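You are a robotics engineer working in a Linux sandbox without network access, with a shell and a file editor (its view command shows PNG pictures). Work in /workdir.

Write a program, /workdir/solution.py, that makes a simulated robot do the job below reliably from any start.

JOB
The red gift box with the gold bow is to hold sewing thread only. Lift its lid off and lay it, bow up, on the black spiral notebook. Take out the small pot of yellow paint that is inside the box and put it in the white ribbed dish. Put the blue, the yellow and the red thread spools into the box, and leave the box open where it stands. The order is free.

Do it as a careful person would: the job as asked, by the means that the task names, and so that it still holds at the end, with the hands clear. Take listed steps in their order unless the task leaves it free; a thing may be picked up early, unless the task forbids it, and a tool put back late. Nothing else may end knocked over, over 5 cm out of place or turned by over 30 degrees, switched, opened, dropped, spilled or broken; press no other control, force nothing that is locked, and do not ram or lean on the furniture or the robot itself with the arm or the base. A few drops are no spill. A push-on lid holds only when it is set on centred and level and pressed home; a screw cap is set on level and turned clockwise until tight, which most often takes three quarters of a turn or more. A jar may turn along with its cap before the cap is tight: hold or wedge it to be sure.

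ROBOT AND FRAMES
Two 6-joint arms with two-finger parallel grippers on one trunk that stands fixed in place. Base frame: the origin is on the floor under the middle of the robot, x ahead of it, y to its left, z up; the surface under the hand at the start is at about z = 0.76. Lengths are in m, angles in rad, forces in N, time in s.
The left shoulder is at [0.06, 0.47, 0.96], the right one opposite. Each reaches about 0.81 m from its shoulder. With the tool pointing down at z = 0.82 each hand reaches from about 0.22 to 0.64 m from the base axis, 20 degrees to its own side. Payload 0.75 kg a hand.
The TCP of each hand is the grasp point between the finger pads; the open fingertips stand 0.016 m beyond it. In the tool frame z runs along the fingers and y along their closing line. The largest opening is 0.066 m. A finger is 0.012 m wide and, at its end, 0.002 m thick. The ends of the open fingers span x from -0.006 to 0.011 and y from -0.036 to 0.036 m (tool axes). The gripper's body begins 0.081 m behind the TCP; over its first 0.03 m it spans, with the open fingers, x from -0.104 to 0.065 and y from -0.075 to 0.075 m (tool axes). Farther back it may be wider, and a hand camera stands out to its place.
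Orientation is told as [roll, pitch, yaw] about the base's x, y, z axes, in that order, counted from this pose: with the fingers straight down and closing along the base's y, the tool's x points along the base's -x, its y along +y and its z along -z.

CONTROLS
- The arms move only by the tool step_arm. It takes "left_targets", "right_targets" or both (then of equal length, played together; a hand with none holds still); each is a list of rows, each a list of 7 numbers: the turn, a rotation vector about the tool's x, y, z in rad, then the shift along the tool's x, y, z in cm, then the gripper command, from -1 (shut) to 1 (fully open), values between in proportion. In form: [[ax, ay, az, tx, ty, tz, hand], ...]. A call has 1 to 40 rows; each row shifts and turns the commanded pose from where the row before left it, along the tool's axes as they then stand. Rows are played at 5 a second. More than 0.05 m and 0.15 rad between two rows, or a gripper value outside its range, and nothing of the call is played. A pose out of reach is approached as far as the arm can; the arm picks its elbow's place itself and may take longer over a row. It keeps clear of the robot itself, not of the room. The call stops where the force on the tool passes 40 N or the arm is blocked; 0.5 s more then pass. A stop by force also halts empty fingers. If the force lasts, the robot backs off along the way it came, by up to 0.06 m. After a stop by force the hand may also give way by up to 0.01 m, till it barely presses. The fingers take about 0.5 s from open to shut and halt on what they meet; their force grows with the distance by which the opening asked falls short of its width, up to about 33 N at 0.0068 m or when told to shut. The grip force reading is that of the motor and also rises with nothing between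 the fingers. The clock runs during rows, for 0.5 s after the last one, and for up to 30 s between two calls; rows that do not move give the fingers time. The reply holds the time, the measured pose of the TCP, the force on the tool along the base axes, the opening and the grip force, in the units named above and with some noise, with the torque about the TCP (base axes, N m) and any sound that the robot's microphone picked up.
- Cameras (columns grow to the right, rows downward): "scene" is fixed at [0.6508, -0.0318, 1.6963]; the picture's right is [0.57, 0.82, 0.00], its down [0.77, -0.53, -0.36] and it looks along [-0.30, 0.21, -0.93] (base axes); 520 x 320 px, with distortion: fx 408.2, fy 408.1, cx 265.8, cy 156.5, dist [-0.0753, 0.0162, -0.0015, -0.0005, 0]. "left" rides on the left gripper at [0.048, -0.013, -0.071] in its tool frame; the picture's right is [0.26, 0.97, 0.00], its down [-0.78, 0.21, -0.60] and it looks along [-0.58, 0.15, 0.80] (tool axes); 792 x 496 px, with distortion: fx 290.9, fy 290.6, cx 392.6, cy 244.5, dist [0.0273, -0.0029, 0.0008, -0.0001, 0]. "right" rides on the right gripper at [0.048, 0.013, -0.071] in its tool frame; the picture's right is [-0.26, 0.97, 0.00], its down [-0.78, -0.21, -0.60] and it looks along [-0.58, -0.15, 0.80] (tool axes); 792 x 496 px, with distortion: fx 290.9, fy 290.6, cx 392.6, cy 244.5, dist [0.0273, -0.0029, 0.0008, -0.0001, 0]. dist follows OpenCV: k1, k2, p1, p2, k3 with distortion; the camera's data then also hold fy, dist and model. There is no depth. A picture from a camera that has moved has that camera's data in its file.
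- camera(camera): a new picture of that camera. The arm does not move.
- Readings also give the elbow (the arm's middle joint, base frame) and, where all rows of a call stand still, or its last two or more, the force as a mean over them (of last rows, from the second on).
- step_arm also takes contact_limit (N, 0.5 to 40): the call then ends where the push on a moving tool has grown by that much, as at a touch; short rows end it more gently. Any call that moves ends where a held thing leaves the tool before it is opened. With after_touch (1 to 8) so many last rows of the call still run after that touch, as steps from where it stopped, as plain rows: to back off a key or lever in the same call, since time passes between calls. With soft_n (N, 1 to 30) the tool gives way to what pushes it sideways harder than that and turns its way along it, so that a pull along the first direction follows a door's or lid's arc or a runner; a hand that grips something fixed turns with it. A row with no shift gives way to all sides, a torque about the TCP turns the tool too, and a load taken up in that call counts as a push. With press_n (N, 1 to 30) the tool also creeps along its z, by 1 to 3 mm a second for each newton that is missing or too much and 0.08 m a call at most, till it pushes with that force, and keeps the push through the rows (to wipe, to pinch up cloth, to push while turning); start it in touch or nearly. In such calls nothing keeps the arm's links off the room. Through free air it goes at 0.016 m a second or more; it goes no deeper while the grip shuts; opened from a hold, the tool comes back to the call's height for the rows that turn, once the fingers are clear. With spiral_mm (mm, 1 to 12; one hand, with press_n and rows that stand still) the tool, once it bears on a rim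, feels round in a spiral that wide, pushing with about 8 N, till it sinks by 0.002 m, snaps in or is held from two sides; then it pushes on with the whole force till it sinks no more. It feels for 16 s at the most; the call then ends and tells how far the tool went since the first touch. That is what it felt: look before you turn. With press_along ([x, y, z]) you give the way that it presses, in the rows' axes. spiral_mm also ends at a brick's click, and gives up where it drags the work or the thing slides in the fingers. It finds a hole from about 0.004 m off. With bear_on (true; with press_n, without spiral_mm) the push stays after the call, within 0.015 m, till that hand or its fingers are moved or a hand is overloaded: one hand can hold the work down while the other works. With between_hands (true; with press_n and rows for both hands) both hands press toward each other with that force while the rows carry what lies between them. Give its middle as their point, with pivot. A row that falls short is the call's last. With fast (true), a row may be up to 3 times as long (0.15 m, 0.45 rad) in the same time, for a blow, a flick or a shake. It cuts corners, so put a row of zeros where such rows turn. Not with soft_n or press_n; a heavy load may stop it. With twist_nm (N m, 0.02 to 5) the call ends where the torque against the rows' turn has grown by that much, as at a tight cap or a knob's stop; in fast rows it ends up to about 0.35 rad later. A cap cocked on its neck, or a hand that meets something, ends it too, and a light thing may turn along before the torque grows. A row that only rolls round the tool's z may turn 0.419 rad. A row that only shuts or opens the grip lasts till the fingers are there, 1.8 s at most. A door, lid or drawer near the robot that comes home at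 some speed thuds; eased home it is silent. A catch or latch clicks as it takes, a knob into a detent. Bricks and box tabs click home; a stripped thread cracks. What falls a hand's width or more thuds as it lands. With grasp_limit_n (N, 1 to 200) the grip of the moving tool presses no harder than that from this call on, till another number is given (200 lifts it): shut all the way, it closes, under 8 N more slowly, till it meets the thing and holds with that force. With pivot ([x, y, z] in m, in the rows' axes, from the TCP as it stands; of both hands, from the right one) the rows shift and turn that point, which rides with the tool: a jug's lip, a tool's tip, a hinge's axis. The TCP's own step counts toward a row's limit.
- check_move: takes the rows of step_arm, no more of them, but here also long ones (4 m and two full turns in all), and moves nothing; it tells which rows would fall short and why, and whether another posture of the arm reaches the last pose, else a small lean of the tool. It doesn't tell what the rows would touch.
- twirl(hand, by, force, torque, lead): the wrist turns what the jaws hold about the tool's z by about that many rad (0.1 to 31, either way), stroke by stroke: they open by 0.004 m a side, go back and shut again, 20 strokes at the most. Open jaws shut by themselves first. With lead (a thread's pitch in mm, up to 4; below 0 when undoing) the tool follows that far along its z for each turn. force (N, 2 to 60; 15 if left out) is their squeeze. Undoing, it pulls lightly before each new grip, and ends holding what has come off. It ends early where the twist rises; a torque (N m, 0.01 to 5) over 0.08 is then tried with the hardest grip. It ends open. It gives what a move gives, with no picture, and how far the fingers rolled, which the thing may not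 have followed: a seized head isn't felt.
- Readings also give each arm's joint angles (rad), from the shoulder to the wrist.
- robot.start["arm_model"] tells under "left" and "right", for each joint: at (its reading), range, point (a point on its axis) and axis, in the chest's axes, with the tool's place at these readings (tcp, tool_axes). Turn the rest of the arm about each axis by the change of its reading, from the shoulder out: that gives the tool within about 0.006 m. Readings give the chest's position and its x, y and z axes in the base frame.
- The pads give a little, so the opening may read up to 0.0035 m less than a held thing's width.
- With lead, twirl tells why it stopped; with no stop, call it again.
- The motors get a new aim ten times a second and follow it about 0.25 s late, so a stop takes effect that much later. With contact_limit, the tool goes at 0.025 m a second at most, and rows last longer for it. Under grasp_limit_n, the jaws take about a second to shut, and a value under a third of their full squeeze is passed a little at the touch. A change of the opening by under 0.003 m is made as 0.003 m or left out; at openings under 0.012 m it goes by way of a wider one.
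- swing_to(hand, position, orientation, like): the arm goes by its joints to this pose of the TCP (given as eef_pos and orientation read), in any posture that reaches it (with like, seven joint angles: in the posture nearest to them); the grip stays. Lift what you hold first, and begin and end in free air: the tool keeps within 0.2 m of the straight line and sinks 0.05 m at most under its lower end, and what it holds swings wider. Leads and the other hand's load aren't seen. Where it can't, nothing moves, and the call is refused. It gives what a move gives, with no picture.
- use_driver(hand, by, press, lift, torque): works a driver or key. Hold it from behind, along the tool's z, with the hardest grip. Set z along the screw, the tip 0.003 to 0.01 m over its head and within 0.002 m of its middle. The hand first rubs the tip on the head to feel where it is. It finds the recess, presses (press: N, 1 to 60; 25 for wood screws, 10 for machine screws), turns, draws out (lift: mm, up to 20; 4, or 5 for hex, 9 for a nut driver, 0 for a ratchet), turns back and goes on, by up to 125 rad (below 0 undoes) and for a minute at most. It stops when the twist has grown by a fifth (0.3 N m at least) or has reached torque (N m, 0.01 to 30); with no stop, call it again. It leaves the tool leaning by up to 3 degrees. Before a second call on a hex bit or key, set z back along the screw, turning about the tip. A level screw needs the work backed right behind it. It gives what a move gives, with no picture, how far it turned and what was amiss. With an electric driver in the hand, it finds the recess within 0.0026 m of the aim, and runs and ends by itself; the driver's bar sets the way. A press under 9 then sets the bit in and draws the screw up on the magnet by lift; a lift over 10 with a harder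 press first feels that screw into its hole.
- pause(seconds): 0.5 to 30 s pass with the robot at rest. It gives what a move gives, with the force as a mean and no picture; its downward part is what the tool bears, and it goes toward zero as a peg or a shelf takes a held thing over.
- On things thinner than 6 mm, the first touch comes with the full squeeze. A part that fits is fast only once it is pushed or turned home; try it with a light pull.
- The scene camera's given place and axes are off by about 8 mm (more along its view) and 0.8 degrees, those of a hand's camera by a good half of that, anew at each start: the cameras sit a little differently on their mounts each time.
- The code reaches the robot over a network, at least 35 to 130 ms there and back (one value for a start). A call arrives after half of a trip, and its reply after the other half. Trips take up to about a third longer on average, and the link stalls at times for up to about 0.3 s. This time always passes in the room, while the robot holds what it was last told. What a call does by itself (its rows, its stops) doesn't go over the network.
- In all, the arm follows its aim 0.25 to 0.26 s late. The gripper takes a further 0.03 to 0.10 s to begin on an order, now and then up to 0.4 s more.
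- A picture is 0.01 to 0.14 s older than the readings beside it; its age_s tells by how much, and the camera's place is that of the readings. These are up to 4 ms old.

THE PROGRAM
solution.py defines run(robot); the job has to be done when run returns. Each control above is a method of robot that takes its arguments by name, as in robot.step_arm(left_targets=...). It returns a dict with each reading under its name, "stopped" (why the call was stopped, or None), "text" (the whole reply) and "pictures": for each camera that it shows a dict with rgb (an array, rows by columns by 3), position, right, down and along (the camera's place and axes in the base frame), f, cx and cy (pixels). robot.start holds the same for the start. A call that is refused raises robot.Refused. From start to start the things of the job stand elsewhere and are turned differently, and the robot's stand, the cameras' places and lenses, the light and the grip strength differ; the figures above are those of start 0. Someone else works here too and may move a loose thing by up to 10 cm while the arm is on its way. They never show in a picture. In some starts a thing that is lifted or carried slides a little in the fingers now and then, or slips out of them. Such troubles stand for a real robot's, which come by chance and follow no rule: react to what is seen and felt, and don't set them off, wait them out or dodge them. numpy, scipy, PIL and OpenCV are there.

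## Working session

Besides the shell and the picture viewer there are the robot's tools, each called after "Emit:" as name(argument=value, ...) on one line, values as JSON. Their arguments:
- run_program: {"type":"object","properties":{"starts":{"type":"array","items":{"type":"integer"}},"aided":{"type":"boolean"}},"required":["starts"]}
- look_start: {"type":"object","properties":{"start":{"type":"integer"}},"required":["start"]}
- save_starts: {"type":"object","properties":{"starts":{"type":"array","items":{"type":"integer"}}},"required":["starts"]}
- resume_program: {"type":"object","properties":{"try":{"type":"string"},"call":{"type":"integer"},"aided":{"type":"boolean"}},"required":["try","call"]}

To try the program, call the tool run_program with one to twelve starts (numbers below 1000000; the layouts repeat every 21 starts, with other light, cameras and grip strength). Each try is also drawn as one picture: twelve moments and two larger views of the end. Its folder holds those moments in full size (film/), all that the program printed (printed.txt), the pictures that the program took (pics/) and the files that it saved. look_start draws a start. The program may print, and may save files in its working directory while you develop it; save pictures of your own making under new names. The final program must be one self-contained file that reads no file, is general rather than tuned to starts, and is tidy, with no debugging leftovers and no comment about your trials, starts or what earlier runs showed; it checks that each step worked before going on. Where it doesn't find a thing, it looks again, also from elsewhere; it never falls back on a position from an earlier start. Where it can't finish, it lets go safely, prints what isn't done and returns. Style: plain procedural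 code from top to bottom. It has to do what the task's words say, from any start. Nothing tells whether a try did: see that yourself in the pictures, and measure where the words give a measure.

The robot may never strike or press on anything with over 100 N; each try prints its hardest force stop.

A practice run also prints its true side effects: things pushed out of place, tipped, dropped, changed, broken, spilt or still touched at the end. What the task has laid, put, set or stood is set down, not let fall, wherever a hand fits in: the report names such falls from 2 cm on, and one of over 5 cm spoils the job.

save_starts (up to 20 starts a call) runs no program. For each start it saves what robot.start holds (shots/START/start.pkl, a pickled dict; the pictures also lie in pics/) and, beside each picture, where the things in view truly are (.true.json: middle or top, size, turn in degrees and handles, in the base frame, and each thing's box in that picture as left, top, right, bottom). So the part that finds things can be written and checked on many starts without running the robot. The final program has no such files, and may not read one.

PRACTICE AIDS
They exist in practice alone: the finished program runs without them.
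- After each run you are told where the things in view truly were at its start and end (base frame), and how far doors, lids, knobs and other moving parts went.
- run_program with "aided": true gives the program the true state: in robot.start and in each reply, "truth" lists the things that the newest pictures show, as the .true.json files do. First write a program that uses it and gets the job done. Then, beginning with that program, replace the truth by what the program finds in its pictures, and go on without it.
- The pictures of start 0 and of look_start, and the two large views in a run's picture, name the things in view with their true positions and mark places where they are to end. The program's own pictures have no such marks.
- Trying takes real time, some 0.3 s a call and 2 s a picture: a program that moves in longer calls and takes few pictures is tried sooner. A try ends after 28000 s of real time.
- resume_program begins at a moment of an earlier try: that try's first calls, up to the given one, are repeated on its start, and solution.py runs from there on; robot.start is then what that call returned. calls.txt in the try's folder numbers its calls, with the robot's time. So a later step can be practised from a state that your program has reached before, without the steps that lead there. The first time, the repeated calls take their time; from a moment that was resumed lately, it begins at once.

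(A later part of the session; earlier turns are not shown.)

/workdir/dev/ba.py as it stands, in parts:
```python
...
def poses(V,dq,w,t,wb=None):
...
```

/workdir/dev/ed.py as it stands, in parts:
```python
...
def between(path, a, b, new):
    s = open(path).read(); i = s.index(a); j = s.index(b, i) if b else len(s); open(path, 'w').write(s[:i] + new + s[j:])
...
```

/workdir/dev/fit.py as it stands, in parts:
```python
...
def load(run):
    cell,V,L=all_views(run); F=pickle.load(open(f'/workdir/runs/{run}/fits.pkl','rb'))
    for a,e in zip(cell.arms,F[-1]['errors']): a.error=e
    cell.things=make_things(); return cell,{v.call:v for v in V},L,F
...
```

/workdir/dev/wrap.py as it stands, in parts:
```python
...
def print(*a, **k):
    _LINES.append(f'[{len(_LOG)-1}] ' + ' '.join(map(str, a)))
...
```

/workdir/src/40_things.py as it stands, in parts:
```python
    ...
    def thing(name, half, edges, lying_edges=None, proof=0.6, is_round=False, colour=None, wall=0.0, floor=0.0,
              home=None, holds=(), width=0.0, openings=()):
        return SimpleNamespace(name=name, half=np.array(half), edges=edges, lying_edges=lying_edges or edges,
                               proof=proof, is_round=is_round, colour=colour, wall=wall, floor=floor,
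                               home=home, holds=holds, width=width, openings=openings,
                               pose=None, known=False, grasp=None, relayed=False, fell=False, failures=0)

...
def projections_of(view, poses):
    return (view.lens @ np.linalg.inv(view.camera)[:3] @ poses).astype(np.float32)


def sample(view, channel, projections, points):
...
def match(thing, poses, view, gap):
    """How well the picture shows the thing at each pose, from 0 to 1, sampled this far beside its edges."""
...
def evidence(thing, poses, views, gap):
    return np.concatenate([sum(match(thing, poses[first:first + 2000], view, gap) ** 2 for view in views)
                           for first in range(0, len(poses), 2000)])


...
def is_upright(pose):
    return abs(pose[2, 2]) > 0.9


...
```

```bash
cd /workdir; cat src/50_plan.py src/60_act.py
```

```text
# ---------------------------------------------------------------- planning

def hand_points(arm, width):
    points = [*finger_points(width)]
    for x0, x1, y0, y1, z in BODY:
        count = 8 + (x1 - x0) * (y1 - y0) // 200
        shares = np.r_[grid([0, 1], [0, 0.5, 1]), np.c_[np.arange(count) * 0.618 % 1, np.linspace(0, 1, count)]]
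        points.append(0.001 * np.c_[[x0, y0] + shares * [x1 - x0, y1 - y0], np.full(len(shares), z)] * [1, arm.side, 1])
    return np.concatenate(points)


def distance(thing, points):
    """How far the points lie outside the thing."""
    def corner(across, up):
        return np.hypot(np.maximum(across, 0), np.maximum(up, 0)) + np.minimum(np.maximum(across, up), 0)

    x, y, z = np.moveaxis(apply(np.linalg.inv(thing.pose).astype(np.float32), points), -1, 0)
    half_x, half_y, half_z = thing.half.tolist()
    across = np.hypot(x, y) - half_x if thing.is_round else corner(np.abs(x) - half_x, np.abs(y) - half_y)
    outside = corner(across, np.abs(z) - half_z)
    if thing.wall:
        return np.maximum(outside, -corner(across + thing.wall, thing.floor - half_z - z))
    if thing.name == "lid":
        return np.minimum(outside, corner(corner(np.abs(x) - 0.043, np.abs(y) - 0.01), np.abs(z - 0.025) - 0.013))
    return outside


def others(cell, thing):
    return [one for one in cell.things.values() if one is not thing and one.known]


def room_at(cell, thing, points):
    """How far each point lies from everything but this thing."""
    return np.min([np.ones(len(points)), *(distance(one, points) for one in others(cell, thing))], axis=0)


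def clearance(cell, thing, poses, points):
    """How near these points come, at each pose, to the table and to everything but this thing."""
    points = apply(poses.astype(np.float32), points.astype(np.float32))
    nearest = points[..., 2].min(1) - TABLE
    for one in others(cell, thing):
        near = np.linalg.norm(poses[:, :3, 3] - one.pose[:3, 3], axis=1) < 0.15 + np.linalg.norm(one.half)
        nearest[near] = np.minimum(nearest[near], distance(one, points[near]).min(1))
    return nearest


def rate(cell, arm, thing, hands, points, needed):
    """The merit of hand poses: room around the hand first, then an upright hand and an unwound wrist."""
    way = wrist_way(arm, hands)
    reach = np.linalg.norm(way + (0.035 if thing.name == "lid" else 0.005) * UP, axis=1)
    bend, roll = wrist_angles(arm, hands)
    tilt = np.arccos(np.clip(-hands[:, 2, 2], -1, 1))
    usable = ((reach < WRIST_REACH) & (bend > 0.2) & (roll < 2.2) & (tilt < 0.95)
              & (np.sum(hands[:, :2, 2] * unit(way[:, :2]), axis=1) > -0.4)
              & (np.abs(hands[:, 2, 1]) < SLANT))
    room = np.full(len(hands), -1.0)
    room[usable] = clearance(cell, thing, hands[usable], points)
    strain = 0.004 * tilt + 0.0005 * roll + 0.25 * np.maximum(reach - EASY_REACH, 0)
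    poor_sight = 0.02 * np.maximum(hands[:, 2, 0], 0)
    merit = np.minimum(room, 0.006) + 0.1 * np.minimum(room, 0.025) - strain - poor_sight
    return np.where(room >= needed, merit, -np.inf)


def home_places(thing):
    """The poses in which the thing would rest in its home, and a liking for each."""
    home = thing.home
    rise_by = (home.floor - home.half[2] if home.wall else home.half[2]) + thing.half[2]
    offsets = np.arange(-0.04, 0.041, 0.008) if home.name == "box" else [0.0]
    poses = home.pose @ poses_at(grid(offsets, offsets, [rise_by]), spins(72 if home.is_round else 4))
    return poses, 0.05 * (poses[:, :2, 3] - home.pose[:2, 3]) @ [0.9, -0.4]


def spare_places(cell, thing):
    """Poses on bare table where both arms reach the thing, and a liking for each."""
    places = grid(np.arange(0.28, 0.47, 0.015), np.arange(-0.12, 0.17, 0.015), [TABLE])
    spots = poses_at(places, spins(1))
    patch = np.concatenate([share * (thing.half[0] + 0.012) * circle(12) for share in (0.3, 0.65, 1.0)])
    rough = [np.std(sample(view, "light", projections_of(view, spots), patch), axis=1) for view in cell.overview]
    bare = np.sum(np.array(rough) < 0.05, axis=0) >= 2
    room = room_at(cell, thing, places + 0.01 * UP) - thing.half[0]
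    stretch = np.max([np.linalg.norm(places[:, :2] - arm.shoulder[:2], axis=1) for arm in cell.arms], axis=0)
    liking = 0.1 * np.minimum(room, 0.04) - 0.1 * np.maximum(stretch - EASY_REACH, 0) - 0.01 * np.abs(places[:, 0] - 0.35)
    best = [k for k in np.argsort(-liking) if bare[k] and room[k] > 0.01][:4]
    poses, liking = poses_at(places[best] + thing.half[2] * UP, spins(24)), np.repeat(liking[best], 24)
    if has_toppled(thing):
        lying = np.concatenate([turn(yaw * UP) @ turn([0.0, -np.pi / 2, 0.0]) @ spins(24) for yaw in (-0.5, 0.0, 0.5)])
        poses = np.r_[poses, poses_at(places[best] + thing.half[0] * UP, lying)]
        liking = np.r_[liking, np.repeat(liking, 3) - 0.03]
    return poses, liking


def best_place(cell, arm, thing, grasp, places, needed):
    """The merit of the best of the places for this grasp, and the thing's pose there."""
    poses, liking = places
    if not len(poses):
        return -np.inf, None
    points = np.r_[hand_points(arm, thing.openings[1]), apply(np.linalg.inv(grasp), hull_points(thing, (0, 1)))]
    merit = rate(cell, arm, thing, poses @ grasp, points, needed) + liking
    return merit.max(), poses[merit.argmax()]


def best_grasp(cell, thing, places, needed):
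    """The arm, the turn of the thing's frame and the hand's pose in that frame that serve best, or None."""
    turns = spins(72 if thing.is_round else 2)
    if thing.name.endswith("spool"):
        turns = np.r_[turns, turns @ DOWN]
    turns = poses_at(np.zeros((1, 3)), turns)
    tilts = np.radians(np.arange(-180, 180, 6) if has_toppled(thing) else np.arange(-54, 55, 3))
    best, plan = -np.inf, None
    for arm, hold, tilt in itertools.product(cell.arms, thing.holds, tilts):
        grasp = hand_pose(hold * UP, 0.0, tilt) @ frame(position=-PAD)
        picks = rate(cell, arm, thing, thing.pose @ turns @ grasp, hand_points(arm, thing.openings[0]), needed)
        if np.isfinite(picks.max()):
            merit = picks.max() + best_place(cell, arm, thing, grasp, places, needed)[0] - 0.3 * hold
            if merit > best:
                best, plan = merit, (arm, turns[picks.argmax()], grasp)
    return plan


def options(cell, thing):
    """Where to take the thing and with how much room: home if that goes well, else first to a spare place."""
    yield True, home_places(thing), 0.004
    if not thing.relayed:
        yield False, spare_places(cell, thing), 0.004
    yield True, home_places(thing), 0.0005
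    yield False, spare_places(cell, thing), 0.001


# ---------------------------------------------------------------- looking

def holds_load(arm):
    return bool(arm.held) and arm.width > 0.5 * arm.held.width


def load_points(arm):
    """The outline of what the hand holds, in the tool's frame."""
    return [apply(np.linalg.inv(arm.held.grasp), 1.08 * hull_points(arm.held))] if arm.held else []


def survey(cell, scatter):
    """Pictures of the whole work area, taken by each hand that is free."""
    views = []
    for arm in cell.arms[::-1]:
        for place, heading, tilt in SURVEY * (not arm.held):
            offset = scatter * cell.random.uniform(-1, 1, 3)
            travel(cell, arm, overview_pose(arm, place + offset * [0.04, 0.04, 0], heading + 25 * offset[2], tilt))
            views.append(take_view(cell, arm))
    return views


def views_round(cell, point):
    """Three pictures of a place from different sides."""
    arm = min(cell.arms, key=lambda arm: np.linalg.norm(point - arm.shoulder) - 0.1 * arm.side + bool(arm.held))
    dx, dy, _ = point - arm.shoulder
    views = []
    for heading, tilt in ((-0.7, 0.1), (0.0, 0.0), (0.7, 0.1)):
        pose = hand_pose([*point[:2], TABLE + 0.03], np.arctan2(dy, dx) + heading, tilt)
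        pose = leaned(arm, pose @ frame(position=[0.03, 0.0, -0.19]), pose[:3, 3], EASY_REACH)
        travel(cell, arm, at_height(pose, max(pose[2, 3], CRUISE)))
        views.append(prepare(take_view(cell, arm), load_points(arm)))
    return views


def find(cell, *things):
    """Look for things near the first one's last place, and then all over the table for those that don't show."""
    if things[0].pose is not None:
        views = views_round(cell, things[0].pose[:3, 3])
        things = [thing for thing in things if not search(cell, thing, views)]
    for needed in (SURE, FAIRLY_SURE):
        if things:
            cell.overview = [prepare(view) for view in survey(cell, 1.0)]
            things = [thing for thing in things if not search(cell, thing, cell.overview, needed)]
    if things:
        raise Trouble(f"the {things[0].name} was not found")


def get_bearings(cell):
    """Calibrate the arms, find what shows, and take the height of the table from the closed box."""
    lid, box = cell.things["lid"], cell.things["box"]
    views = survey(cell, 0.0)
    for _ in range(2):
        if calibrate(cell, views) >= 80:
            break
        views += survey(cell, 1.0)
    for arm in cell.arms:
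        arm.cast = colour_cast([view for view in views if view.arm is arm])
    cell.overview = [prepare(view) for view in views]
    if not search(cell, lid, cell.overview):
        find(cell, lid)
    too_high = lid.pose[2, 3] - (TABLE + 0.0855)
    for arm in cell.arms:
        arm.error[10] -= too_high
    for view in cell.overview:
        view.camera = camera_pose(view, view.arm.error)
    lid.pose = shifted(lid.pose, -too_high * UP)
    box.pose, box.known = frame(turn(yaw_of(lid.pose) * UP), [*lid.pose[:2, 3], TABLE + box.half[2]]), True
    for thing in cell.things.values():
        if thing.name not in ("lid", "box", "pot"):
            search(cell, thing, cell.overview)


def glance(cell, thing, view):
    """Correct a thing's pose from one close picture. Tell how far it lay off, which is endless if it doesn't show."""
    pose = refine_at_rest(cell, thing, thing.pose, [view])
    print(' . glance', thing.name, np.round(1000 * (pose - thing.pose)[:3, 3], 1), 'sure %.2f' % sureness(thing, pose, [view]))  # DEV
    if sureness(thing, pose, [view]) < STILL_SURE:
        return np.inf
    off, thing.pose = np.linalg.norm((pose - thing.pose)[:3, 3]), pose
    return off


def check_load(cell, arm, view):
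    """Make sure that the thing is still held, and see whether it has slid down or swung between the pads."""
    thing, tool = arm.held, tool_pose(arm)
    if not holds_load(arm):
        raise Trouble(f"the {thing.name} has left the hand")
    level = unit(np.cross(UP, tool[:3, 1]))
    pads = frame(np.transpose([level, tool[:3, 1], np.cross(level, tool[:3, 1])]), apply(tool, PAD[None])[0])
    before = tool @ np.linalg.inv(thing.grasp)
    steps = grid(np.linspace(-0.002, 0.002, 5), [-0.0015, 0.0, 0.0015], np.arange(-0.004, 0.022, 0.001),
                 [0.0], np.linspace(-0.4, 0.4, 21), [0.0])
    poses = nudged(before, steps, pads)
    doubt = 1 + 0.08 * np.linalg.norm(steps / [0.004, 0.004, 0.01, 1, 0.2, 1], axis=1)
    pose = poses[np.argmax(evidence(thing, poses, [view], 0.0006 if thing.is_round else 0.001) / doubt)]
    _FITS.append(dict(at=view.call, name=thing.name, start=before, pose=pose, calls=[view.call], held=True, errors=[x.error.copy() for x in cell.arms]))  # DEV
    print(' . load', thing.name, np.round(1000 * pads[:3, :3].T @ (pose - before)[:3, 3], 1), np.round(np.degrees(pads[:3, :3].T @ turn_between(before, pose)), 1), 'sure %.2f -> %.2f' % (sureness(thing, before, [view]), sureness(thing, pose, [view])), 'w', arm.width)  # DEV
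    if sureness(thing, pose, [view]) > max(0.5, 1.4 * sureness(thing, before, [view])):
        rights_itself = thing.is_round and np.linalg.norm(turn_between(before, pose)) < 0.2
        thing.grasp = np.linalg.inv(frame(before[:3, :3], pose[:3, 3]) if rights_itself else pose) @ tool


# ---------------------------------------------------------------- moving things

def safe_height(cell, arm, thing, start, end, points):
    """The lowest height of the TCP at which these points of the hand pass over everything from start to end."""
    path = np.array([start, *poses_between(arm, start, end, 0.01)])
    for height in np.arange(max(start[2, 3], end[2, 3]) + 0.045, CRUISE, 0.01):
        path[:, 2, 3] = height
        if clearance(cell, thing, path, points).min() > 0.02:
            return height
    return CRUISE


def viewpoint(pose, height):
    """A pose at this height over a grasp, drawn back so that the camera has the place in sight."""
    back = 0.6 * UP - pose[:3, 2]
    return shifted(pose, back / back[2] * (height - pose[2, 3]))


def pick_up(cell, thing, arm, turned, grasp):
    def target():
        return thing.pose @ turned @ grasp

    def look_again():
        if glance(cell, thing, prepare(take_view(cell, arm))) > 0.012:
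            raise Trouble(f"the {thing.name} is not where it was")

    def go_down(pose):
        if lower(cell, arm, pose) > 0.005:
            raise Trouble(f"something is in the way down to the {thing.name}")

    arm.grip = grip_for(thing.openings[0])
    stretch = reach_of(arm, shifted(target(), (0.035 if thing.name == "lid" else 0.005) * UP))
    travel(cell, arm, viewpoint(target(), max(target()[2, 3] + 0.08, 0.9)), CRUISE, stretch)
    look_again()
    move(cell, arm, at_height(target(), tool_pose(arm)[2, 3]))
    go_down(shifted(target(), 0.03 * UP))
    play(cell, arm, still_rows(arm, 2))
    look_again()
    go_down(target())
    print(' . at grasp', np.round(1000 * (tool_pose(arm) - target())[:3, 3], 1), np.round(np.degrees(turn_between(target(), tool_pose(arm))), 1))  # DEV
    set_opening(cell, arm, 0.0)
    print(' . width', arm.width)  # DEV
    if not -0.005 < arm.width - thing.width < 0.007:
        raise Trouble(f"the fingers did not close on the {thing.name}")
    arm.held = thing
    thing.grasp = np.linalg.inv(thing.pose @ turned) @ tool_pose(arm)
    rise(cell, arm, tool_pose(arm)[2, 3] + 0.045)
    check_load(cell, arm, prepare(take_view(cell, arm)))


def carry_over(cell, arm, goal):
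    """Carry the load to where the camera sees the goal, no higher than needed."""
    thing, end = arm.held, goal @ arm.held.grasp
    points = np.concatenate([hand_points(arm, arm.width), *load_points(arm)])
    height = safe_height(cell, arm, thing, shifted(tool_pose(arm), -0.045 * UP), end, points)
    travel(cell, arm, viewpoint(end, height), height, reach_of(arm, shifted(end, 0.005 * UP)))


def is_near(poses, pose):
    return np.abs((poses - pose)[..., :3, :] * [1, 1, 1, 20]).max(axis=(-2, -1)) < 0.35


def choose_place(cell, arm, to_home, earlier):
    """Whether the held thing can go home, and the pose to set it down in, near the earlier choice if that serves."""
    thing = arm.held
    for at_home in [True] * (to_home and thing.home.known) + [False]:
        poses, liking = home_places(thing) if at_home else spare_places(cell, thing)
        places = poses, liking + 0.02 * is_near(poses, earlier)
        merit, goal = best_place(cell, arm, thing, thing.grasp, places, -0.003 if at_home else 0.002)
        if np.isfinite(merit):
            return at_home, goal
    raise Trouble(f"there is no room to set the {thing.name} down")


def put_down(cell, arm, to_home):
    """Set the held thing down in its home or on a spare place. Tell which it was."""
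    thing, home = arm.held, arm.held.home
    at_home, goal = choose_place(cell, arm, to_home, np.eye(4))
    for _ in range(4):
        carry_over(cell, arm, goal)
        view = take_view(cell, arm)
        check_load(cell, arm, prepare(view))
        moved = at_home and home.wall and glance(cell, home, prepare(view, load_points(arm))) > 0.012
        if moved:
            find(cell, home)
        earlier = goal
        at_home, goal = choose_place(cell, arm, to_home, earlier)
        if is_near(goal, earlier) and not moved:
            break
    else:
        raise Trouble(f"no steady place was seen for the {thing.name}")
    end = shifted(goal @ thing.grasp, -0.001 * UP)
    move(cell, arm, at_height(end, tool_pose(arm)[2, 3]))
    left = lower(cell, arm, end)
    print(' . at place', np.round(1000 * (tool_pose(arm) - end)[:3, 3], 1), np.round(np.degrees(turn_between(end, tool_pose(arm))), 1), at_home)  # DEV
    if left > 0.02:
        raise Trouble(f"something is in the way down for the {thing.name}")
    arm.held, thing.pose = None, goal
    set_opening(cell, arm, thing.openings[1])
    rise(cell, arm, CRUISE)
    return at_home


def is_home(thing):
    home = thing.home
    if not (thing.known and home.known):
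        return False
    local = np.linalg.inv(home.pose) @ thing.pose
    off = np.abs(local[:3, 3])
    if home.name == "notebook":
        return off[0] < 0.02 and off[1] < 0.04 and off[2] < 0.028 and tilt_of(local) < 0.07
    if home.name == "dish":
        return np.hypot(*off[:2]) < 0.018 and off[2] < 0.013 and tilt_of(local) < 0.3
    return max(off[:2]) < 0.055 and off[2] < 0.035


def fetch(cell, thing):
    """Take a thing one leg of its way home, and look where it has come to rest."""
    for to_home, places, needed in options(cell, thing):
        plan = best_grasp(cell, thing, places, needed)
        if plan:
            break
    else:
        raise Trouble(f"no hand gets at the {thing.name}")
    print(' . plan', thing.name, plan[0].name, 'home' if to_home else 'spare', needed, 'tilt %.0f hold %.4f' % (np.degrees(np.arcsin(-plan[2][2, 0])), (plan[2] @ [*PAD, 1])[2]))  # DEV
    pick_up(cell, thing, *plan)
    at_home = put_down(cell, plan[0], to_home)
    thing.relayed = not at_home
    find(cell, thing, *[thing.home] * at_home)
    if at_home and not is_home(thing):
        raise Trouble(f"the {thing.name} does not rest in its place as it should")


def let_go(cell, arm):
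    """Set down what the hand still holds, on bare table or else where it is, and get the hand clear."""
    thing = arm.held
    if holds_load(arm):
        with attempt():
            rise(cell, arm, tool_pose(arm)[2, 3] + 0.045)
            put_down(cell, arm, False)
    if arm.held:
        thing.pose = tool_pose(arm) @ np.linalg.inv(thing.grasp)
        if holds_load(arm):
            with attempt():
                lower(cell, arm, shifted(tool_pose(arm), (TABLE + thing.half[2] - thing.pose[2, 3]) * UP))
        arm.held = None
    if arm.grip == -1:
        set_opening(cell, arm, arm.width + 0.012)
    with attempt():
        rise(cell, arm, CRUISE)


# ---------------------------------------------------------------- the job

def undone(cell):
    return [thing for thing in cell.things.values() if thing.home and not is_home(thing)]


def advance(cell, thing):
    """Do the next step that brings the thing home."""
    box, pot = cell.things["box"], cell.things["pot"]
    if thing.name != "lid" and pot.pose is None:
        pot.pose = at_height(box.pose, TABLE + box.floor + pot.half[2])
        find(cell, box, pot)
    elif not thing.known:
        find(cell, thing)
    elif not thing.home.known:
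        find(cell, thing.home)
    else:
        fetch(cell, thing)


def inspect(cell):
    """Look once more at each home and at what belongs there."""
    for home in (cell.things[name] for name in ("box", "dish", "notebook")):
        find(cell, home, *[thing for thing in cell.things.values() if thing.home is home])


def work(cell):
    for _ in range(MOST_STEPS):
        waiting = undone(cell)
        try:
            if waiting:
                advance(cell, waiting[0])
            else:
                inspect(cell)
                if not undone(cell):
                    return
        except Trouble as trouble:
            print(f"Trouble: {trouble}.")
            for arm in cell.arms:
                let_go(cell, arm)
            if waiting:
                waiting[0].known = False
                waiting[0].failures += 1
                if waiting[0].failures == MOST_FAILURES:
                    return


def run(robot):
    cell = SimpleNamespace(robot=robot, arms=[make_arm(robot.start, name) for name in ("left", "right")],
                           things=make_things(), overview=[], random=np.random.default_rng(0))
    take_readings(cell, robot.start)
    with attempt():
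        get_bearings(cell)
        work(cell)
        for arm in cell.arms:
            park(cell, arm)
    for thing in undone(cell):
        print(f"Not done: the {thing.name} is not in its place, the {thing.home.name}.")
```

```bash
cd /workdir; ls dev; cat build.sh dev/wrap.py dev/bench.py dev/bsum.py dev/mk.sh dev/trouble.py dev/ed.py dev/sum.py; ls runs | tail -60
```

```text
007_start19_left.pkl
007_start19_right.pkl
007_start2_left.pkl
007_start2_right.pkl
007_start6_left.pkl
007_start6_right.pkl
ba.py
ba2.py
ba3.py
ba4.py
band.py
base.py
bbfit.py
bench.py
bench_013_start13.pkl
bench_013_start15.pkl
bench_013_start18.pkl
bench_013_start30.pkl
bsum.py
cal_009_start1.pkl
cal_009_start11.pkl
cal_009_start12.pkl
cal_009_start17.pkl
cal_009_start19.pkl
cal_009_start8.pkl
cal_010_start0.pkl
cam.py
carve.py
crop.py
ed.py
ev.py
evh.py
exp_data.py
exp_survey.py
f.py
f2.py
fing.py
fit.py
fp.py
fric.py
hist.py
lag.py
lib.py
lie.pkl
mk.sh
mklie.py
mkset.py
moved.py
replay.py
set_011_start0.pkl
set_011_start1.pkl
set_011_start17.pkl
set_011_start3.pkl
set_011_start5.pkl
set_011_start9.pkl
set_012_start1.pkl
set_012_start10.pkl
set_012_start11.pkl
set_012_start2.pkl
set_012_start3.pkl
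set_012_start4.pkl
set_012_start5.pkl
set_012_start6.pkl
set_012_start7.pkl
set_012_start8.pkl
sfm.py
show.py
sl.sh
slide.py
solution_013.py
st.py
sum.py
t1.py
t10.py
t2.py
t3.py
t4.py
t5.py
t6.py
t7.py
t8.py
t9.py
trouble.py
turntable.pkl
wrap.py
#!/bin/bash
cd /workdir
if [ "$1" = final ]; then cat src/*.py | grep -v '# DEV$' > solution.py; else cat src/*.py dev/wrap.py > solution.py; fi
python -c "compile(open('solution.py').read(),'s','exec')"


# ================= development wrapper =================
import pickle as _pickle, time as _time, traceback as _tb
_LOG = []
def _keep(name, args, r):
    d = {k: v for k, v in r.items() if k != 'pictures'}
    d['pictures'] = {c: {k: v for k, v in p.items() if k != 'rgb'} for c, p in (r.get('pictures') or {}).items()}
    _LOG.append((name, args, d))
class _Robot:
    def __init__(s, r):
        s.r = r; s.start = r.start; s.Refused = r.Refused; _keep('start', {}, r.start)
    def __getattr__(s, name):
        def f(**kw):
            r = getattr(s.r, name)(**kw); _keep(name, kw, r); return r
        return f
_run = run
_print = print
_LINES = []
def print(*a, **k):
    _LINES.append(f'[{len(_LOG)-1}] ' + ' '.join(map(str, a)))
_FITS = []; _CELL = []
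_take_view = take_view
def take_view(cell, arm):
    v = _take_view(cell, arm); v.call = len(_LOG) - 1; _CELL[:] = [cell]; return v
def _hook(f, kind):
    def g(cell, thing, pose, views, *a):
        r = f(cell, thing, pose, views, *a)
        _FITS.append(dict(at=len(_LOG) - 1, name=thing.name, start=pose, pose=r, calls=[v.call for v in views], held=any(x.held is thing for x in cell.arms),
                          errors=[x.error.copy() for x in cell.arms], grasp=thing.grasp))
        return r
    return g
refine = _hook(refine, 'refine')
def run(robot):
    try:
        _run(_Robot(robot))
    except BaseException:
        _LINES.append(_tb.format_exc()); _print(_tb.format_exc()[-600:]); raise
    finally:
        _pickle.dump(_LOG, open('log.pkl', 'wb')); _pickle.dump(_FITS, open('fits.pkl', 'wb'))
        open('notes.txt', 'w').write('\n'.join(_LINES) + '\n')
        _print('\n'.join(l for l in _LINES if ' . ' not in l)[-500:])
"""true and false scores in recorded view sets: bench.py RUN..."""
import sys,time,collections; sys.path.insert(0,'/workdir/dev')
from slide import *
import lib
lib.print=lambda *a:None
rows=[]
for run in sys.argv[2:]:
    cell,V,L,F=load(run); vs=list(V.values())[:14]; N=open(f'/workdir/runs/{run}/notes.txt').read()
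    for a in cell.arms: a.cast=colour_cast([v for v in vs if v.arm is a])
    th=cell.things; t0=time.time(); groups=collections.OrderedDict()
    for f in F:
        if not f['held']: groups.setdefault((f['at'],tuple(f['calls'])),collections.OrderedDict()).setdefault(f['name'],[]).append(f)
    for (at,calls),by in groups.items():
        views=[prepare(V[c]) for c in calls]
        for name,fs in by.items():
            t=th[name]
            if name in('box','dish') and len(views)==1:
                h=[f for f in F if f['held'] and f['at']==at][0]; tool=kinematics(views[0].arm,views[0].joints,views[0].arm.error)[0]
                prepare(views[0],[apply(np.linalg.inv(tool)@h['pose'],1.08*hull_points(th[h['name']]))])
            if len(views)==14:
                sure,pose=lib.candidates(cell,t,views)[0]
            else:
                for v in views: limit_sight(cell,t,v)
                pose=refine_at_rest(cell,t,fs[0]['start'],views); sure=sureness(t,pose,views)
            t.pose,t.known=pose,True; rows.append((run,at,name,len(views),'true',sure,pose[:3,3]))
            if name=='lid' and len(views)==14: th['box'].pose=at_height(pose,0.8085); th['box'].known=True
            # the same thing believed to be 2..10 cm off
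            for k in range(4 if len(views)<14 else 0):
                way=circle(1,yaw_of(pose)+k*np.pi/2+cell.random.normal(0,0.15))[0]*cell.random.uniform(0.02,0.08)
                p=refine_at_rest(cell,t,shifted(pose,way),views)
                if np.linalg.norm((p-pose)[:3,3])>0.012: rows.append((run,at,name,len(views),'off',sureness(t,p,views),p[:3,3]))
        if len(views)>1 and (len(views)==14 or cell.random.random()<float(sys.argv[1])):
            for name in ('pot','blue spool','yellow spool','red spool')+('dish','notebook','lid')*(len(views)==3):
                t=th[name]; true=t.pose if t.pose is not None else at_height(th['box'].pose,0.7865); keep=t.pose,t.known; t.pose,t.known=None,False
                lib.PLAIN=2; c=[c for c in lib.candidates(cell,t,views) if np.linalg.norm((c[1]-true)[:2,3])>0.03]; lib.PLAIN=0.7
                t.pose,t.known=keep
                if c: rows.append((run,at,name,len(views),'false',c[0][0],np.r_[c[0][1][:3,3],np.degrees(tilt_of(c[0][1]))]))
        for v in views: v.channels=None
    pickle.dump([r for r in rows if r[0]==run],open(f'/workdir/dev/bench_{run}.pkl','wb')); print(run,'%.0fs'%(time.time()-t0),flush=True)
import pickle,glob,collections,numpy as np,sys
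R=[r for f in glob.glob('/workdir/dev/bench_*.pkl') for r in pickle.load(open(f,'rb'))]
D=collections.defaultdict(list)
for r in R: D[(r[2],r[3],r[4])].append(r)
for name in sorted({k[0] for k in D}):
    for n in (1,3,14):
        s=''
        for kind in ('true','off','false'):
            v=[r[5] for r in D.get((name,n,kind),[])]
            if v: s+=f' | {kind} ({len(v)}) '+' '.join('%.2f'%x for x in np.percentile(v,[0,10,50] if kind=='true' else [50,90,100]))
        if s: print(name,n,s)
if len(sys.argv)>1:
    for r in sorted([r for r in R if r[4]!='true' and r[3]<14],key=lambda r:-r[5])[:int(sys.argv[1])]: print(r[:5],'%.2f'%r[5],np.round(r[6],3))
#!/bin/bash
# mk.sh "drops expr" "shifts expr"
cd /workdir; ./build.sh; cat dev/trouble.py >> solution.py
echo "_DROPS = lambda rng: $1" >> solution.py; echo "_SHIFTS = lambda rng: $2" >> solution.py


# ================= made-up troubles (development only) =================
import zlib as _zlib
_PLAN = {}
def _setup(robot):
    rng = np.random.default_rng(_zlib.crc32(np.ascontiguousarray(robot.start['pictures']['scene']['rgb']).tobytes()))
    _PLAN['rng'] = rng
    _PLAN['drop'] = dict(_DROPS(rng)); _PLAN['shift'] = dict(_SHIFTS(rng))
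    print('PLAN', _PLAN['drop'], _PLAN['shift'])
_play = play
def play(cell, arm, rows):
    th = arm.held
    if th and th.name in _PLAN['drop'] and len(rows) > 6 and tool_pose(arm)[2, 3] > 0.83:
        ways = np.cumsum(np.array(rows)[:, 3:6] @ tool_pose(arm)[:3, :3].T, 0)
        if np.hypot(*ways[-1, :2]) > 8:
            share = _PLAN['drop'].pop(th.name); k = min(max(1, int(share * (len(rows) - 3))), len(rows) - 3)
            opened = [r[:6] + [grip_for(arm.width + 0.012)] for r in rows[k:k + 3]]
            _play(cell, arm, rows[:k] + opened + still_rows(arm, 3))
            print('MADE-UP DROP', th.name, np.round(tool_pose(arm)[:3, 3], 3))
            return 'the held thing left the tool'
    return _play(cell, arm, rows)
_fetch = fetch
def fetch(cell, thing):
    for one in (thing, thing.home):
        if one.name in _PLAN['shift'] and not (one.name == 'box' and thing.name == 'lid'):
            size = _PLAN['shift'].pop(one.name)
            for _ in range(200):
                by = size * circle(1, _PLAN['rng'].uniform(0, 7))[0]; pose = shifted(one.pose, by)
                box = cell.things['box']; box.known = one.name != 'lid'
                free = room_at(cell, one, apply(pose, hull_points(one))).min() > 0.003; box.known = True
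                if free and 0.25 < pose[0, 3] < 0.58:
                    if one.name == 'lid': box.pose = shifted(box.pose, by)
                    one.pose = pose; print('MADE-UP SHIFT', one.name, np.round(by, 3)); break
    _fetch(cell, thing)
_run2 = run
def run(robot):
    _setup(robot); _run2(robot)
def sub(path, old, new):
    s = open(path).read(); assert s.count(old) == 1, (path, old, s.count(old)); open(path, 'w').write(s.replace(old, new))
def between(path, a, b, new):
    s = open(path).read(); i = s.index(a); j = s.index(b, i) if b else len(s); open(path, 'w').write(s[:i] + new + s[j:])
H, A, C, T, P, X = ['/workdir/src/' + n for n in ('10_head.py', '20_arm.py', '30_cal.py', '40_things.py', '50_plan.py', '60_act.py')]
import sys,re,pickle,numpy as np,glob,os
np.set_printoptions(suppress=True,precision=1,linewidth=200)
def vec(s): return np.array([float(x) for x in s.split()])
for run in sys.argv[1:]:
    run=os.path.basename(run); N=open(f'/workdir/runs/{run}/notes.txt').read()
    g=np.array([vec(m) for m in re.findall(r'at grasp \[(.*?)\]',N)]); p=np.array([vec(m) for m in re.findall(r'at place \[(.*?)\]',N)])
    gl=[(float(s),n) for n,s in re.findall(r'glance (.*?) \[.*sure (\S+)',N)]; se=[(float(s),n) for n,s in re.findall(r'search (.*?) \d+ \d+ \[.*sure (\S+)',N)]
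    ld=[(int(c),n,vec(a),vec(b),float(s0),float(s1)) for c,n,a,b,s0,s1 in re.findall(r'\[(\d+)\]  . load (.*?) \[(.*?)\] \[(.*?)\] sure (\S+) -> (\S+)',N)]
    print(run,'legs',len(p),'| grasp xy %.1f z %.1f..%.1f'%(np.hypot(*g[:,:2].T).max(),g[:,2].min(),g[:,2].max()),'| place xy %.1f z %.1f..%.1f'%(np.hypot(*p[:,:2].T).max(),p[:,2].min(),p[:,2].max()),'| glance',min(gl),'| search',min(se))
    for c,n,a,b,s0,s1 in ld:
        if s1>max(0.42,1.4*s0) and (abs(a[2])>3 or abs(b[1])>4) or s1<0.42: print('     load',c,n,a,'rot %.0f'%b[1],s0,s1)
    for l in N.splitlines():
        if ' . ' not in l or 'stopped' in l: print('    ',l[:150])
005_start0
006_start0
007_start19
007_start2
007_start6
008_start2
009_start1
009_start11
009_start12
009_start17
009_start19
009_start8
010_start0
011_start0
011_start1
011_start17
011_start3
011_start5
011_start9
012_start1
012_start10
012_start11
012_start2
012_start3
012_start4
012_start5
012_start6
012_start7
012_start8
013_start13
013_start14
013_start15
013_start16
013_start18
013_start20
013_start21
013_start30
013_start33
013_start38
013_start40
014_start42
014_start44
014_start46
014_start48
014_start50
014_start52
015_start1001
015_start10011
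015_start2002
015_start3004
015_start4005
015_start5006
015_start6007
015_start7008
015_start8009
015_start9010
016_start65
016_start66
016_start67
016_start68
```

```bash
cd /workdir; cat dev/slide.py dev/lib.py dev/sl.sh; cp -r src keep/src_rework1
cat > /tmp/e.py <<'EOF'
import sys; sys.path.insert(0,'/workdir/dev')
from ed import *
between(T,'def match(thing','def evidence(','''def match(thing, poses, view, gap):
    """How well the picture shows the thing at each pose, from 0 to 1, sampled this far beside its edges.

    Each kind of edge that faces the camera has to show, and one that is out of sight counts as doubtful.
    """
    projections = projections_of(view, poses)
    eyes = np.einsum("nji,nj->ni", poses[:, :3, :3], view.camera[:3, 3] - poses[:, :3, 3])
    total, facing_count, shown_count = np.zeros((3, len(poses)))
    for one in thing.edges if is_upright(poses[0]) else thing.lying_edges:
        front, back = (eyes @ face.T > np.sum(face * one.points, 1) for face in one.faces)
        drop = (sample(view, one.channel, projections, one.points - min(gap, one.thickness) * one.outward)
                - sample(view, one.channel, projections, one.points + gap * one.outward))
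        facing = front & ~back
        shown = facing & np.isfinite(drop)
        hits = np.tanh(drop / one.contrast)
        hits = np.where(shown, np.maximum(hits, -one.reverse * hits), 0).sum(1)
        total += facing.sum(1) * np.log((np.maximum(hits, 0) + 0.6) / (shown.sum(1) + 2))
        facing_count += facing.sum(1)
        shown_count += shown.sum(1)
    return np.exp(total / np.maximum(facing_count, 1)) * shown_count / (shown_count + 3)


''')
EOF
python /tmp/e.py; mkdir -p dev/old_bench; mv dev/bench_*.pkl dev/old_bench/
(python dev/bench.py 0.6 013_start13 013_start15 > /tmp/b1.txt 2>&1 &) ; OMP_NUM_THREADS=1 timeout 570 python dev/bench.py 0.6 013_start18 013_start30; cat /tmp/b1.txt
```

```text
import sys; sys.path.insert(0,'/workdir/dev')
from fit import *
TN={'lid':'box lid','pot':'yellow paint pot'}
def gauge(V,F):
    d=[]
    for name,tn in (('dish','bead dish'),):
        f=[f for f in F if f['name']==name and len(f['calls'])==14]
        t=[t for c in f[0]['calls'] for t in V[c].truth or [] if t['name']==tn and 'centre' in t][0]
        best=min(f,key=lambda f:np.linalg.norm(f['pose'][:3,3]-t['centre'])); d.append(best['pose'][:3,3]-t['centre'])
    return np.mean(d,0)*[1,1,0]
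if __name__=='__main__':
  for run in sys.argv[1:]:
    cell,V,L,F=load(run); g=gauge(V,F); print(run,g)
    for f in F:
        if not f['held']: continue
        v=V[f['calls'][0]]; tool=kinematics(v.arm,v.joints,v.arm.error)[0]; tn=TN.get(f['name'],'thread spool')
        ts=[t for t in v.truth or [] if t['name']==tn and 'centre' in t]
        if not ts: print(f['at'],f['name'],'no truth'); continue
        t=min(ts,key=lambda t:np.linalg.norm(np.array(t['centre'])-tool[:3,3])); c=np.array(t['centre'])+g
        if f['name']=='lid': c[2]-=0.0115
        if f['name']=='pot': c[2]+=0.0015
        loc=lambda p:np.round(1000*tool[:3,:3].T@(p-tool[:3,3]),1)
        cap=[u for u in v.truth if u['name']=='yellow paint pot lid']
        print(f['at'],f['name'][:6],v.arm.name[0],'true',loc(c),'assumed',loc(f['start'][:3,3]),'fit',loc(f['pose'][:3,3]),'tilt %.0f->%.0f'%(np.degrees(tilt_of(f['start'])),np.degrees(tilt_of(f['pose']))),{k:x for k,x in t.items() if k in('tilt','tilted','up')}, np.round(1000*(np.array(cap[0]['centre'])-t['centre'])) if cap and f['name']=='pot' else '')
import sys, glob, os, pickle, re
sys.path.insert(0,'/workdir')
from mont import mont
for _f in sorted(glob.glob('/workdir/src/*.py')): exec(compile(open(_f).read(), _f, 'exec'))
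np.set_printoptions(suppress=True, linewidth=200, precision=4)
def load_log(run):
    L=pickle.load(open(f'/workdir/runs/{run}/log.pkl','rb'))
    files=sorted(glob.glob(f'/workdir/runs/{run}/pics/*.png'),key=lambda f:int(os.path.basename(f).split('_')[0]))
    files=[f for f in files if not os.path.basename(f).startswith('000_')]
    k=0
    for name,args,d in L:
        if name=='camera':
            for c,p in d['pictures'].items():
                assert files[k].endswith(c+'.png'); p['file']=files[k]; k+=1
    return L
class End(BaseException): pass
class Replay:
    class Refused(Exception): pass
    def __init__(s,L): s.L=L; s.i=0; s.start=L[0][2]
    def __getattr__(s,name):
        def f(**kw):
            s.i+=1
            if s.i>=len(s.L) or s.L[s.i][0]!=name: raise End(f'diverged at {s.i}: wanted {name}')
            d=s.L[s.i][2]
            for p in d['pictures'].values(): p['rgb']=cv2.imread(p['file'])[:,:,::-1]
            return d
        return f
def all_views(run):
    L=load_log(run); robot=Replay(L)
    cell=SimpleNamespace(robot=robot, arms=[make_arm(robot.start, n) for n in ('left', 'right')], random=np.random.default_rng(0))
    take_readings(cell,robot.start); V=[]
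    for i,(name,args,d) in enumerate(L):
        if name=='camera':
            robot.i=i-1; v=take_view(cell,cell.arms[args['camera']=='right']); v.call=i; v.truth=d.get('truth'); v.all_joints=[a.joints for a in cell.arms]; V.append(v)
        elif 'left_eef_pos' in d: take_readings(cell,d)
    return cell,V,L
def pix(v,T,X):
    Y=apply(np.linalg.inv(T),X); return (Y@v.lens.T)[...,:2]/Y[...,2:]
def calibrated(run,n=14):
    cell,V,L=all_views(run); f=f'/workdir/dev/cal_{run}.pkl'
    if os.path.exists(f):
        for a,e in zip(cell.arms,pickle.load(open(f,'rb'))): a.error=e
    else:
        calibrate(cell,V[:n]); pickle.dump([a.error for a in cell.arms],open(f,'wb'))
    cell.things=make_things()
    for v in V: prepare(v)
    return cell,V,L
def true_pose(t,name):
    c=np.array(t['centre'],float)
    if name=='lid': c[2]-=0.0115
    if name=='pot': c[2]+=0.0015
    return frame(turn(np.radians(t['yaw'])*UP),c)
NAMES={'box lid':'lid','sketchbook':'notebook','bead dish':'dish','spare gift box':'box','yellow paint pot':'pot','thread spool':'spool'}
def truths(views):
    out={}
    for v in views:
        for t in v.truth or []:
            if t['name'] in NAMES and 'centre' in t:
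                n=NAMES[t['name']]; out[(n,)+(tuple(np.round(t['centre'][:2],2)) if n=='spool' else ())]=true_pose(t,n)
    return out
def draw(im,view,thing,pose,M=None,col=(0,255,0)):
    eye=pose[:3,:3].T@(view.camera[:3,3]-pose[:3,3])
    for e in thing.edges if is_upright(pose) else thing.lying_edges:
        f,b=(face@eye>np.sum(face*e.points,1) for face in e.faces)
        P=pixels(view,apply(np.linalg.inv(view.camera)@pose,e.points[f&~b]))
        if M is not None: P=M(P)
        for p in P:
            if np.abs(p).max()<5000: cv2.circle(im,(int(p[0]*16),int(p[1]*16)),16,col,-1,cv2.LINE_AA,4)
def zoom(view,thing,pose,out=200,k=1.7):
    c=apply(np.linalg.inv(view.camera),pose[None,:3,3])[0]; r=k*np.linalg.norm(thing.half[1:])*view.lens[0,0]/max(c[2],0.03); c=pixels(view,c)
    M=np.array([[2*r/out,0,c[0]-r],[0,2*r/out,c[1]-r]],float)
    im=cv2.warpAffine(np.ascontiguousarray(view.rgb[:,:,::-1]),M,(out,out),flags=cv2.INTER_CUBIC|cv2.WARP_INVERSE_MAP)
    draw(im,view,thing,pose,lambda P:(P-c+r)*out/(2*r))
    cv2.putText(im,'%.2f'%match(thing,pose[None],view,0.0018)[0],(2,12),0,0.45,(0,255,255),1)
    return im
for r in "$@"; do python /workdir/dev/slide.py $(basename $r) 2>&1 | python -c "
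import sys,re,numpy as np
for l in sys.stdin:
    m=re.search(r'true \[(.*?)\] assumed \[(.*?)\] fit \[(.*?)\]',l)
    if not m:
        if '_start' in l: print(l.split()[0],end=' ')
        continue
    t,a,f=[np.array(x.split(),float) for x in m.groups()]
    if np.linalg.norm(t-a)>5: print('\n  ',l.strip()[:170])
"; done
013_start18 321s
```

```bash
cd /workdir; sleep 120; cat /tmp/b1.txt; ps aux | grep bench | head; python dev/bsum.py 12; cat dev/fit.py
```

```text
013_start13 628s
agent     5893  0.0  0.0   4320  2676 ?        S    01:30   0:00 grep bench
blue spool 1  | true (8) 0.53 0.53 0.56 | off (32) 0.11 0.17 0.19
blue spool 3  | true (6) 0.57 0.57 0.59 | off (24) 0.14 0.24 0.31
blue spool 14  | true (2) 0.73 0.73 0.73 | false (4) 0.45 0.47 0.47
box 1  | true (6) 0.44 0.44 0.60 | off (24) 0.12 0.33 0.38
box 3  | true (10) 0.73 0.75 0.75 | off (36) 0.15 0.28 0.35
dish 1  | true (2) 0.69 0.69 0.71 | off (8) 0.11 0.13 0.15
dish 3  | true (4) 0.87 0.87 0.88 | off (16) 0.11 0.16 0.20 | false (13) 0.23 0.28 0.30
dish 14  | true (2) 0.82 0.82 0.84
lid 1  | true (4) 0.61 0.62 0.65 | off (16) 0.22 0.35 0.49
lid 3  | true (4) 0.63 0.64 0.67 | off (15) 0.23 0.43 0.47 | false (13) 0.35 0.40 0.50
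lid 14  | true (2) 0.70 0.70 0.71
notebook 3  | true (4) 0.51 0.51 0.55 | off (11) 0.26 0.28 0.30 | false (11) 0.25 0.47 0.48
notebook 14  | true (4) 0.63 0.64 0.67
pot 1  | true (8) 0.40 0.44 0.60 | off (32) 0.17 0.38 0.51
pot 3  | true (8) 0.58 0.58 0.67 | off (31) 0.21 0.31 0.39 | false (13) 0.36 0.41 0.44
pot 14  | false (4) 0.34 0.43 0.45
red spool 1  | true (6) 0.59 0.60 0.66 | off (24) 0.08 0.23 0.35
red spool 3  | true (5) 0.63 0.65 0.68 | off (20) 0.15 0.20 0.26 | false (13) 0.39 0.44 0.49
red spool 14  | true (2) 0.75 0.75 0.75 | false (4) 0.46 0.49 0.49
yellow spool 1  | true (6) 0.64 0.67 0.71 | off (23) 0.10 0.19 0.26
yellow spool 3  | true (5) 0.49 0.51 0.66 | off (18) 0.14 0.21 0.25 | false (12) 0.26 0.36 0.37
yellow spool 14  | true (2) 0.75 0.75 0.75 | false (2) 0.38 0.38 0.38
('013_start13', 117, 'pot', 1, 'off') 0.51 [0.501 0.133 0.787]
('013_start13', 425, 'lid', 3, 'false') 0.50 [ 0.458  0.297  0.805 34.418]
('013_start13', 39, 'lid', 1, 'off') 0.49 [0.431 0.094 0.845]
('013_start13', 285, 'red spool', 3, 'false') 0.49 [ 0.559  0.405  0.769 90.   ]
('013_start18', 80, 'pot', 1, 'off') 0.49 [0.488 0.131 0.787]
('013_start18', 77, 'notebook', 3, 'false') 0.48 [0.523 0.314 0.766 0.   ]
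('013_start18', 254, 'notebook', 3, 'false') 0.47 [0.523 0.314 0.766 0.   ]
('013_start13', 437, 'lid', 3, 'off') 0.47 [0.457 0.232 0.784]
('013_start18', 390, 'notebook', 3, 'false') 0.45 [0.522 0.314 0.767 0.   ]
('013_start13', 70, 'lid', 3, 'off') 0.45 [0.457 0.231 0.784]
('013_start18', 211, 'red spool', 3, 'false') 0.44 [ 0.44   0.147  0.778 90.   ]
('013_start13', 425, 'pot', 3, 'false') 0.44 [0.471 0.184 0.785 0.   ]
"""fit.py RUN "[(call,name),...]" : zoomed fits made at these calls; green = fit, red = start"""
import sys; sys.path.insert(0,'/workdir/dev')
from lib import *
def load(run):
    cell,V,L=all_views(run); F=pickle.load(open(f'/workdir/runs/{run}/fits.pkl','rb'))
    for a,e in zip(cell.arms,F[-1]['errors']): a.error=e
    cell.things=make_things(); return cell,{v.call:v for v in V},L,F
if __name__=='__main__':
    ims=[]; size=int(sys.argv[3]) if len(sys.argv)>3 else 250
    cell,V,L,F=load(sys.argv[1])
    for at,name in eval(sys.argv[2]):
        f=[f for f in F if f['at']==at and f['name'].startswith(name)][0]; th=cell.things[f['name']]
        for c in f['calls'][:4]:
            v=prepare(V[c]); im=zoom(v,th,f['pose'],size,1.5); cv2.putText(im,str(c),(2,size-4),0,0.45,(0,255,255),1); ims.append(im)
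    cv2.imwrite('/workdir/view/s.png',mont(ims,min(len(ims),1500//size)))
```

```bash
cd /workdir; python - <<'EOF'
import pickle,glob,numpy as np
np.set_printoptions(suppress=True,precision=3)
for f in glob.glob('dev/bench_*.pkl'):
    for r in pickle.load(open(f,'rb')):
        if r[2]=='notebook' and r[4]!='off' or r[4]=='true' and r[5]<0.56: print(r[:5],'%.2f'%r[5],r[6])
EOF
grep -n "search" runs/013_start18/notes.txt | head -50
```

```text
('013_start13', 30, 'notebook', 14, 'true') 0.66 [0.46  0.261 0.764]
('013_start13', 70, 'notebook', 3, 'true') 0.52 [0.46  0.261 0.765]
('013_start13', 100, 'notebook', 14, 'true') 0.63 [0.46  0.261 0.765]
('013_start13', 109, 'pot', 1, 'true') 0.40 [0.506 0.096 0.787]
('013_start13', 117, 'pot', 1, 'true') 0.51 [0.506 0.096 0.787]
('013_start13', 198, 'notebook', 3, 'false') 0.19 [ 0.398 -0.274  0.77   0.   ]
('013_start13', 202, 'blue spool', 1, 'true') 0.54 [ 0.352 -0.139  0.781]
('013_start13', 211, 'blue spool', 1, 'true') 0.53 [ 0.352 -0.139  0.781]
('013_start13', 244, 'blue spool', 1, 'true') 0.53 [0.356 0.001 0.779]
('013_start13', 285, 'notebook', 3, 'false') 0.22 [0.494 0.224 0.759 0.   ]
('013_start13', 357, 'box', 1, 'true') 0.44 [0.505 0.098 0.809]
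('013_start13', 419, 'notebook', 3, 'false') 0.21 [0.483 0.183 0.766 0.   ]
('013_start13', 431, 'notebook', 3, 'false') 0.23 [0.473 0.064 0.768 0.   ]
('013_start13', 437, 'notebook', 3, 'true') 0.51 [0.46  0.261 0.765]
('013_start13', 467, 'notebook', 14, 'true') 0.68 [0.459 0.261 0.765]
('013_start18', 30, 'notebook', 14, 'true') 0.69 [0.496 0.287 0.764]
('013_start18', 71, 'notebook', 3, 'true') 0.59 [0.495 0.286 0.765]
('013_start18', 77, 'notebook', 3, 'false') 0.48 [0.523 0.314 0.766 0.   ]
('013_start18', 80, 'pot', 1, 'true') 0.47 [0.496 0.096 0.787]
('013_start18', 88, 'pot', 1, 'true') 0.46 [0.496 0.096 0.787]
('013_start18', 122, 'notebook', 3, 'false') 0.25 [0.535 0.094 0.768 0.   ]
('013_start18', 211, 'notebook', 3, 'false') 0.25 [0.535 0.098 0.768 0.   ]
('013_start18', 214, 'blue spool', 1, 'true') 0.56 [0.353 0.015 0.781]
('013_start18', 254, 'notebook', 3, 'false') 0.47 [0.523 0.314 0.766 0.   ]
('013_start18', 281, 'box', 1, 'true') 0.45 [0.496 0.097 0.809]
('013_start18', 298, 'yellow spool', 3, 'true') 0.54 [0.527 0.095 0.784]
('013_start18', 298, 'notebook', 3, 'false') 0.43 [0.523 0.314 0.767 0.   ]
('013_start18', 367, 'box', 1, 'true') 0.56 [0.496 0.096 0.81 ]
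('013_start18', 390, 'yellow spool', 3, 'true') 0.49 [0.527 0.095 0.785]
('013_start18', 390, 'notebook', 3, 'false') 0.45 [0.522 0.314 0.767 0.   ]
('013_start18', 396, 'notebook', 3, 'false') 0.23 [ 0.449 -0.017  0.764  0.   ]
('013_start18', 402, 'notebook', 3, 'true') 0.59 [0.495 0.286 0.765]
1:[30]  . search lid 6 14 [0.4948 0.0967 0.845 ] tilt 1 sure 0.74
2:[30]  . search blue spool 6 14 [ 0.462  -0.0227  0.7801] tilt 0 sure 0.80
3:[30]  . search yellow spool 6 14 [ 0.3384 -0.0768  0.78  ] tilt 0 sure 0.81
4:[30]  . search red spool 6 14 [ 0.3533 -0.1378  0.7813] tilt 0 sure 0.81
5:[30]  . search notebook 6 14 [0.4955 0.2866 0.7644] tilt 0 sure 0.73
6:[30]  . search dish 6 14 [ 0.5452 -0.044   0.7822] tilt 0 sure 0.91
15:[71]  . search lid 1 3 [0.496  0.2858 0.7875] tilt 1 sure 0.67
16:[71]  . search notebook 1 3 [0.4951 0.2853 0.7657] tilt 0 sure 0.53
17:[77]  . search box 1 3 [0.4957 0.0964 0.809 ] tilt 0 sure 0.83
18:[77]  . search pot 1 3 [0.4963 0.0964 0.7873] tilt 0 sure 0.63
27:[122]  . search pot 1 3 [3.407e-01 2.000e-04 7.839e-01] tilt 0 sure 0.65
37:[169]  . search pot 1 3 [ 0.5471 -0.0442  0.791 ] tilt 0 sure 0.76
38:[169]  . search dish 1 3 [ 0.5444 -0.0431  0.7839] tilt 0 sure 0.93
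47:[211]  . search blue spool 1 3 [0.3531 0.0148 0.7806] tilt 0 sure 0.69
57:[254]  . search blue spool 1 3 [0.4958 0.1072 0.7854] tilt 0 sure 0.62
58:[254]  . search box 1 3 [0.4959 0.0963 0.809 ] tilt 0 sure 0.84
68:[298]  . search yellow spool 1 3 [0.5268 0.0951 0.7844] tilt 0 sure 0.59
69:[298]  . search box 1 3 [0.4958 0.0963 0.8095] tilt 0 sure 0.84
78:[340]  . search red spool 1 3 [0.3551 0.0173 0.7809] tilt 0 sure 0.74
88:[384]  . search red spool 1 3 [0.4931 0.0569 0.7854] tilt 0 sure 0.72
89:[384]  . search box 1 3 [0.4957 0.0965 0.8094] tilt 0 sure 0.80
90:[390]  . search box 1 3 [0.496  0.0965 0.809 ] tilt 0 sure 0.84
91:[390]  . search blue spool 1 3 [0.4958 0.1072 0.7857] tilt 0 sure 0.65
92:[390]  . search yellow spool 1 3 [0.5267 0.0952 0.785 ] tilt 0 sure 0.52
93:[390]  . search red spool 1 3 [0.4933 0.0569 0.7852] tilt 0 sure 0.68
94:[396]  . search dish 1 3 [ 0.5441 -0.0428  0.7842] tilt 0 sure 0.93
95:[396]  . search pot 1 3 [ 0.5469 -0.044   0.7913] tilt 0 sure 0.76
96:[402]  . search notebook 1 3 [0.4949 0.285  0.7659] tilt 0 sure 0.55
97:[402]  . search lid 1 3 [0.496  0.2858 0.7877] tilt 3 sure 0.66
```

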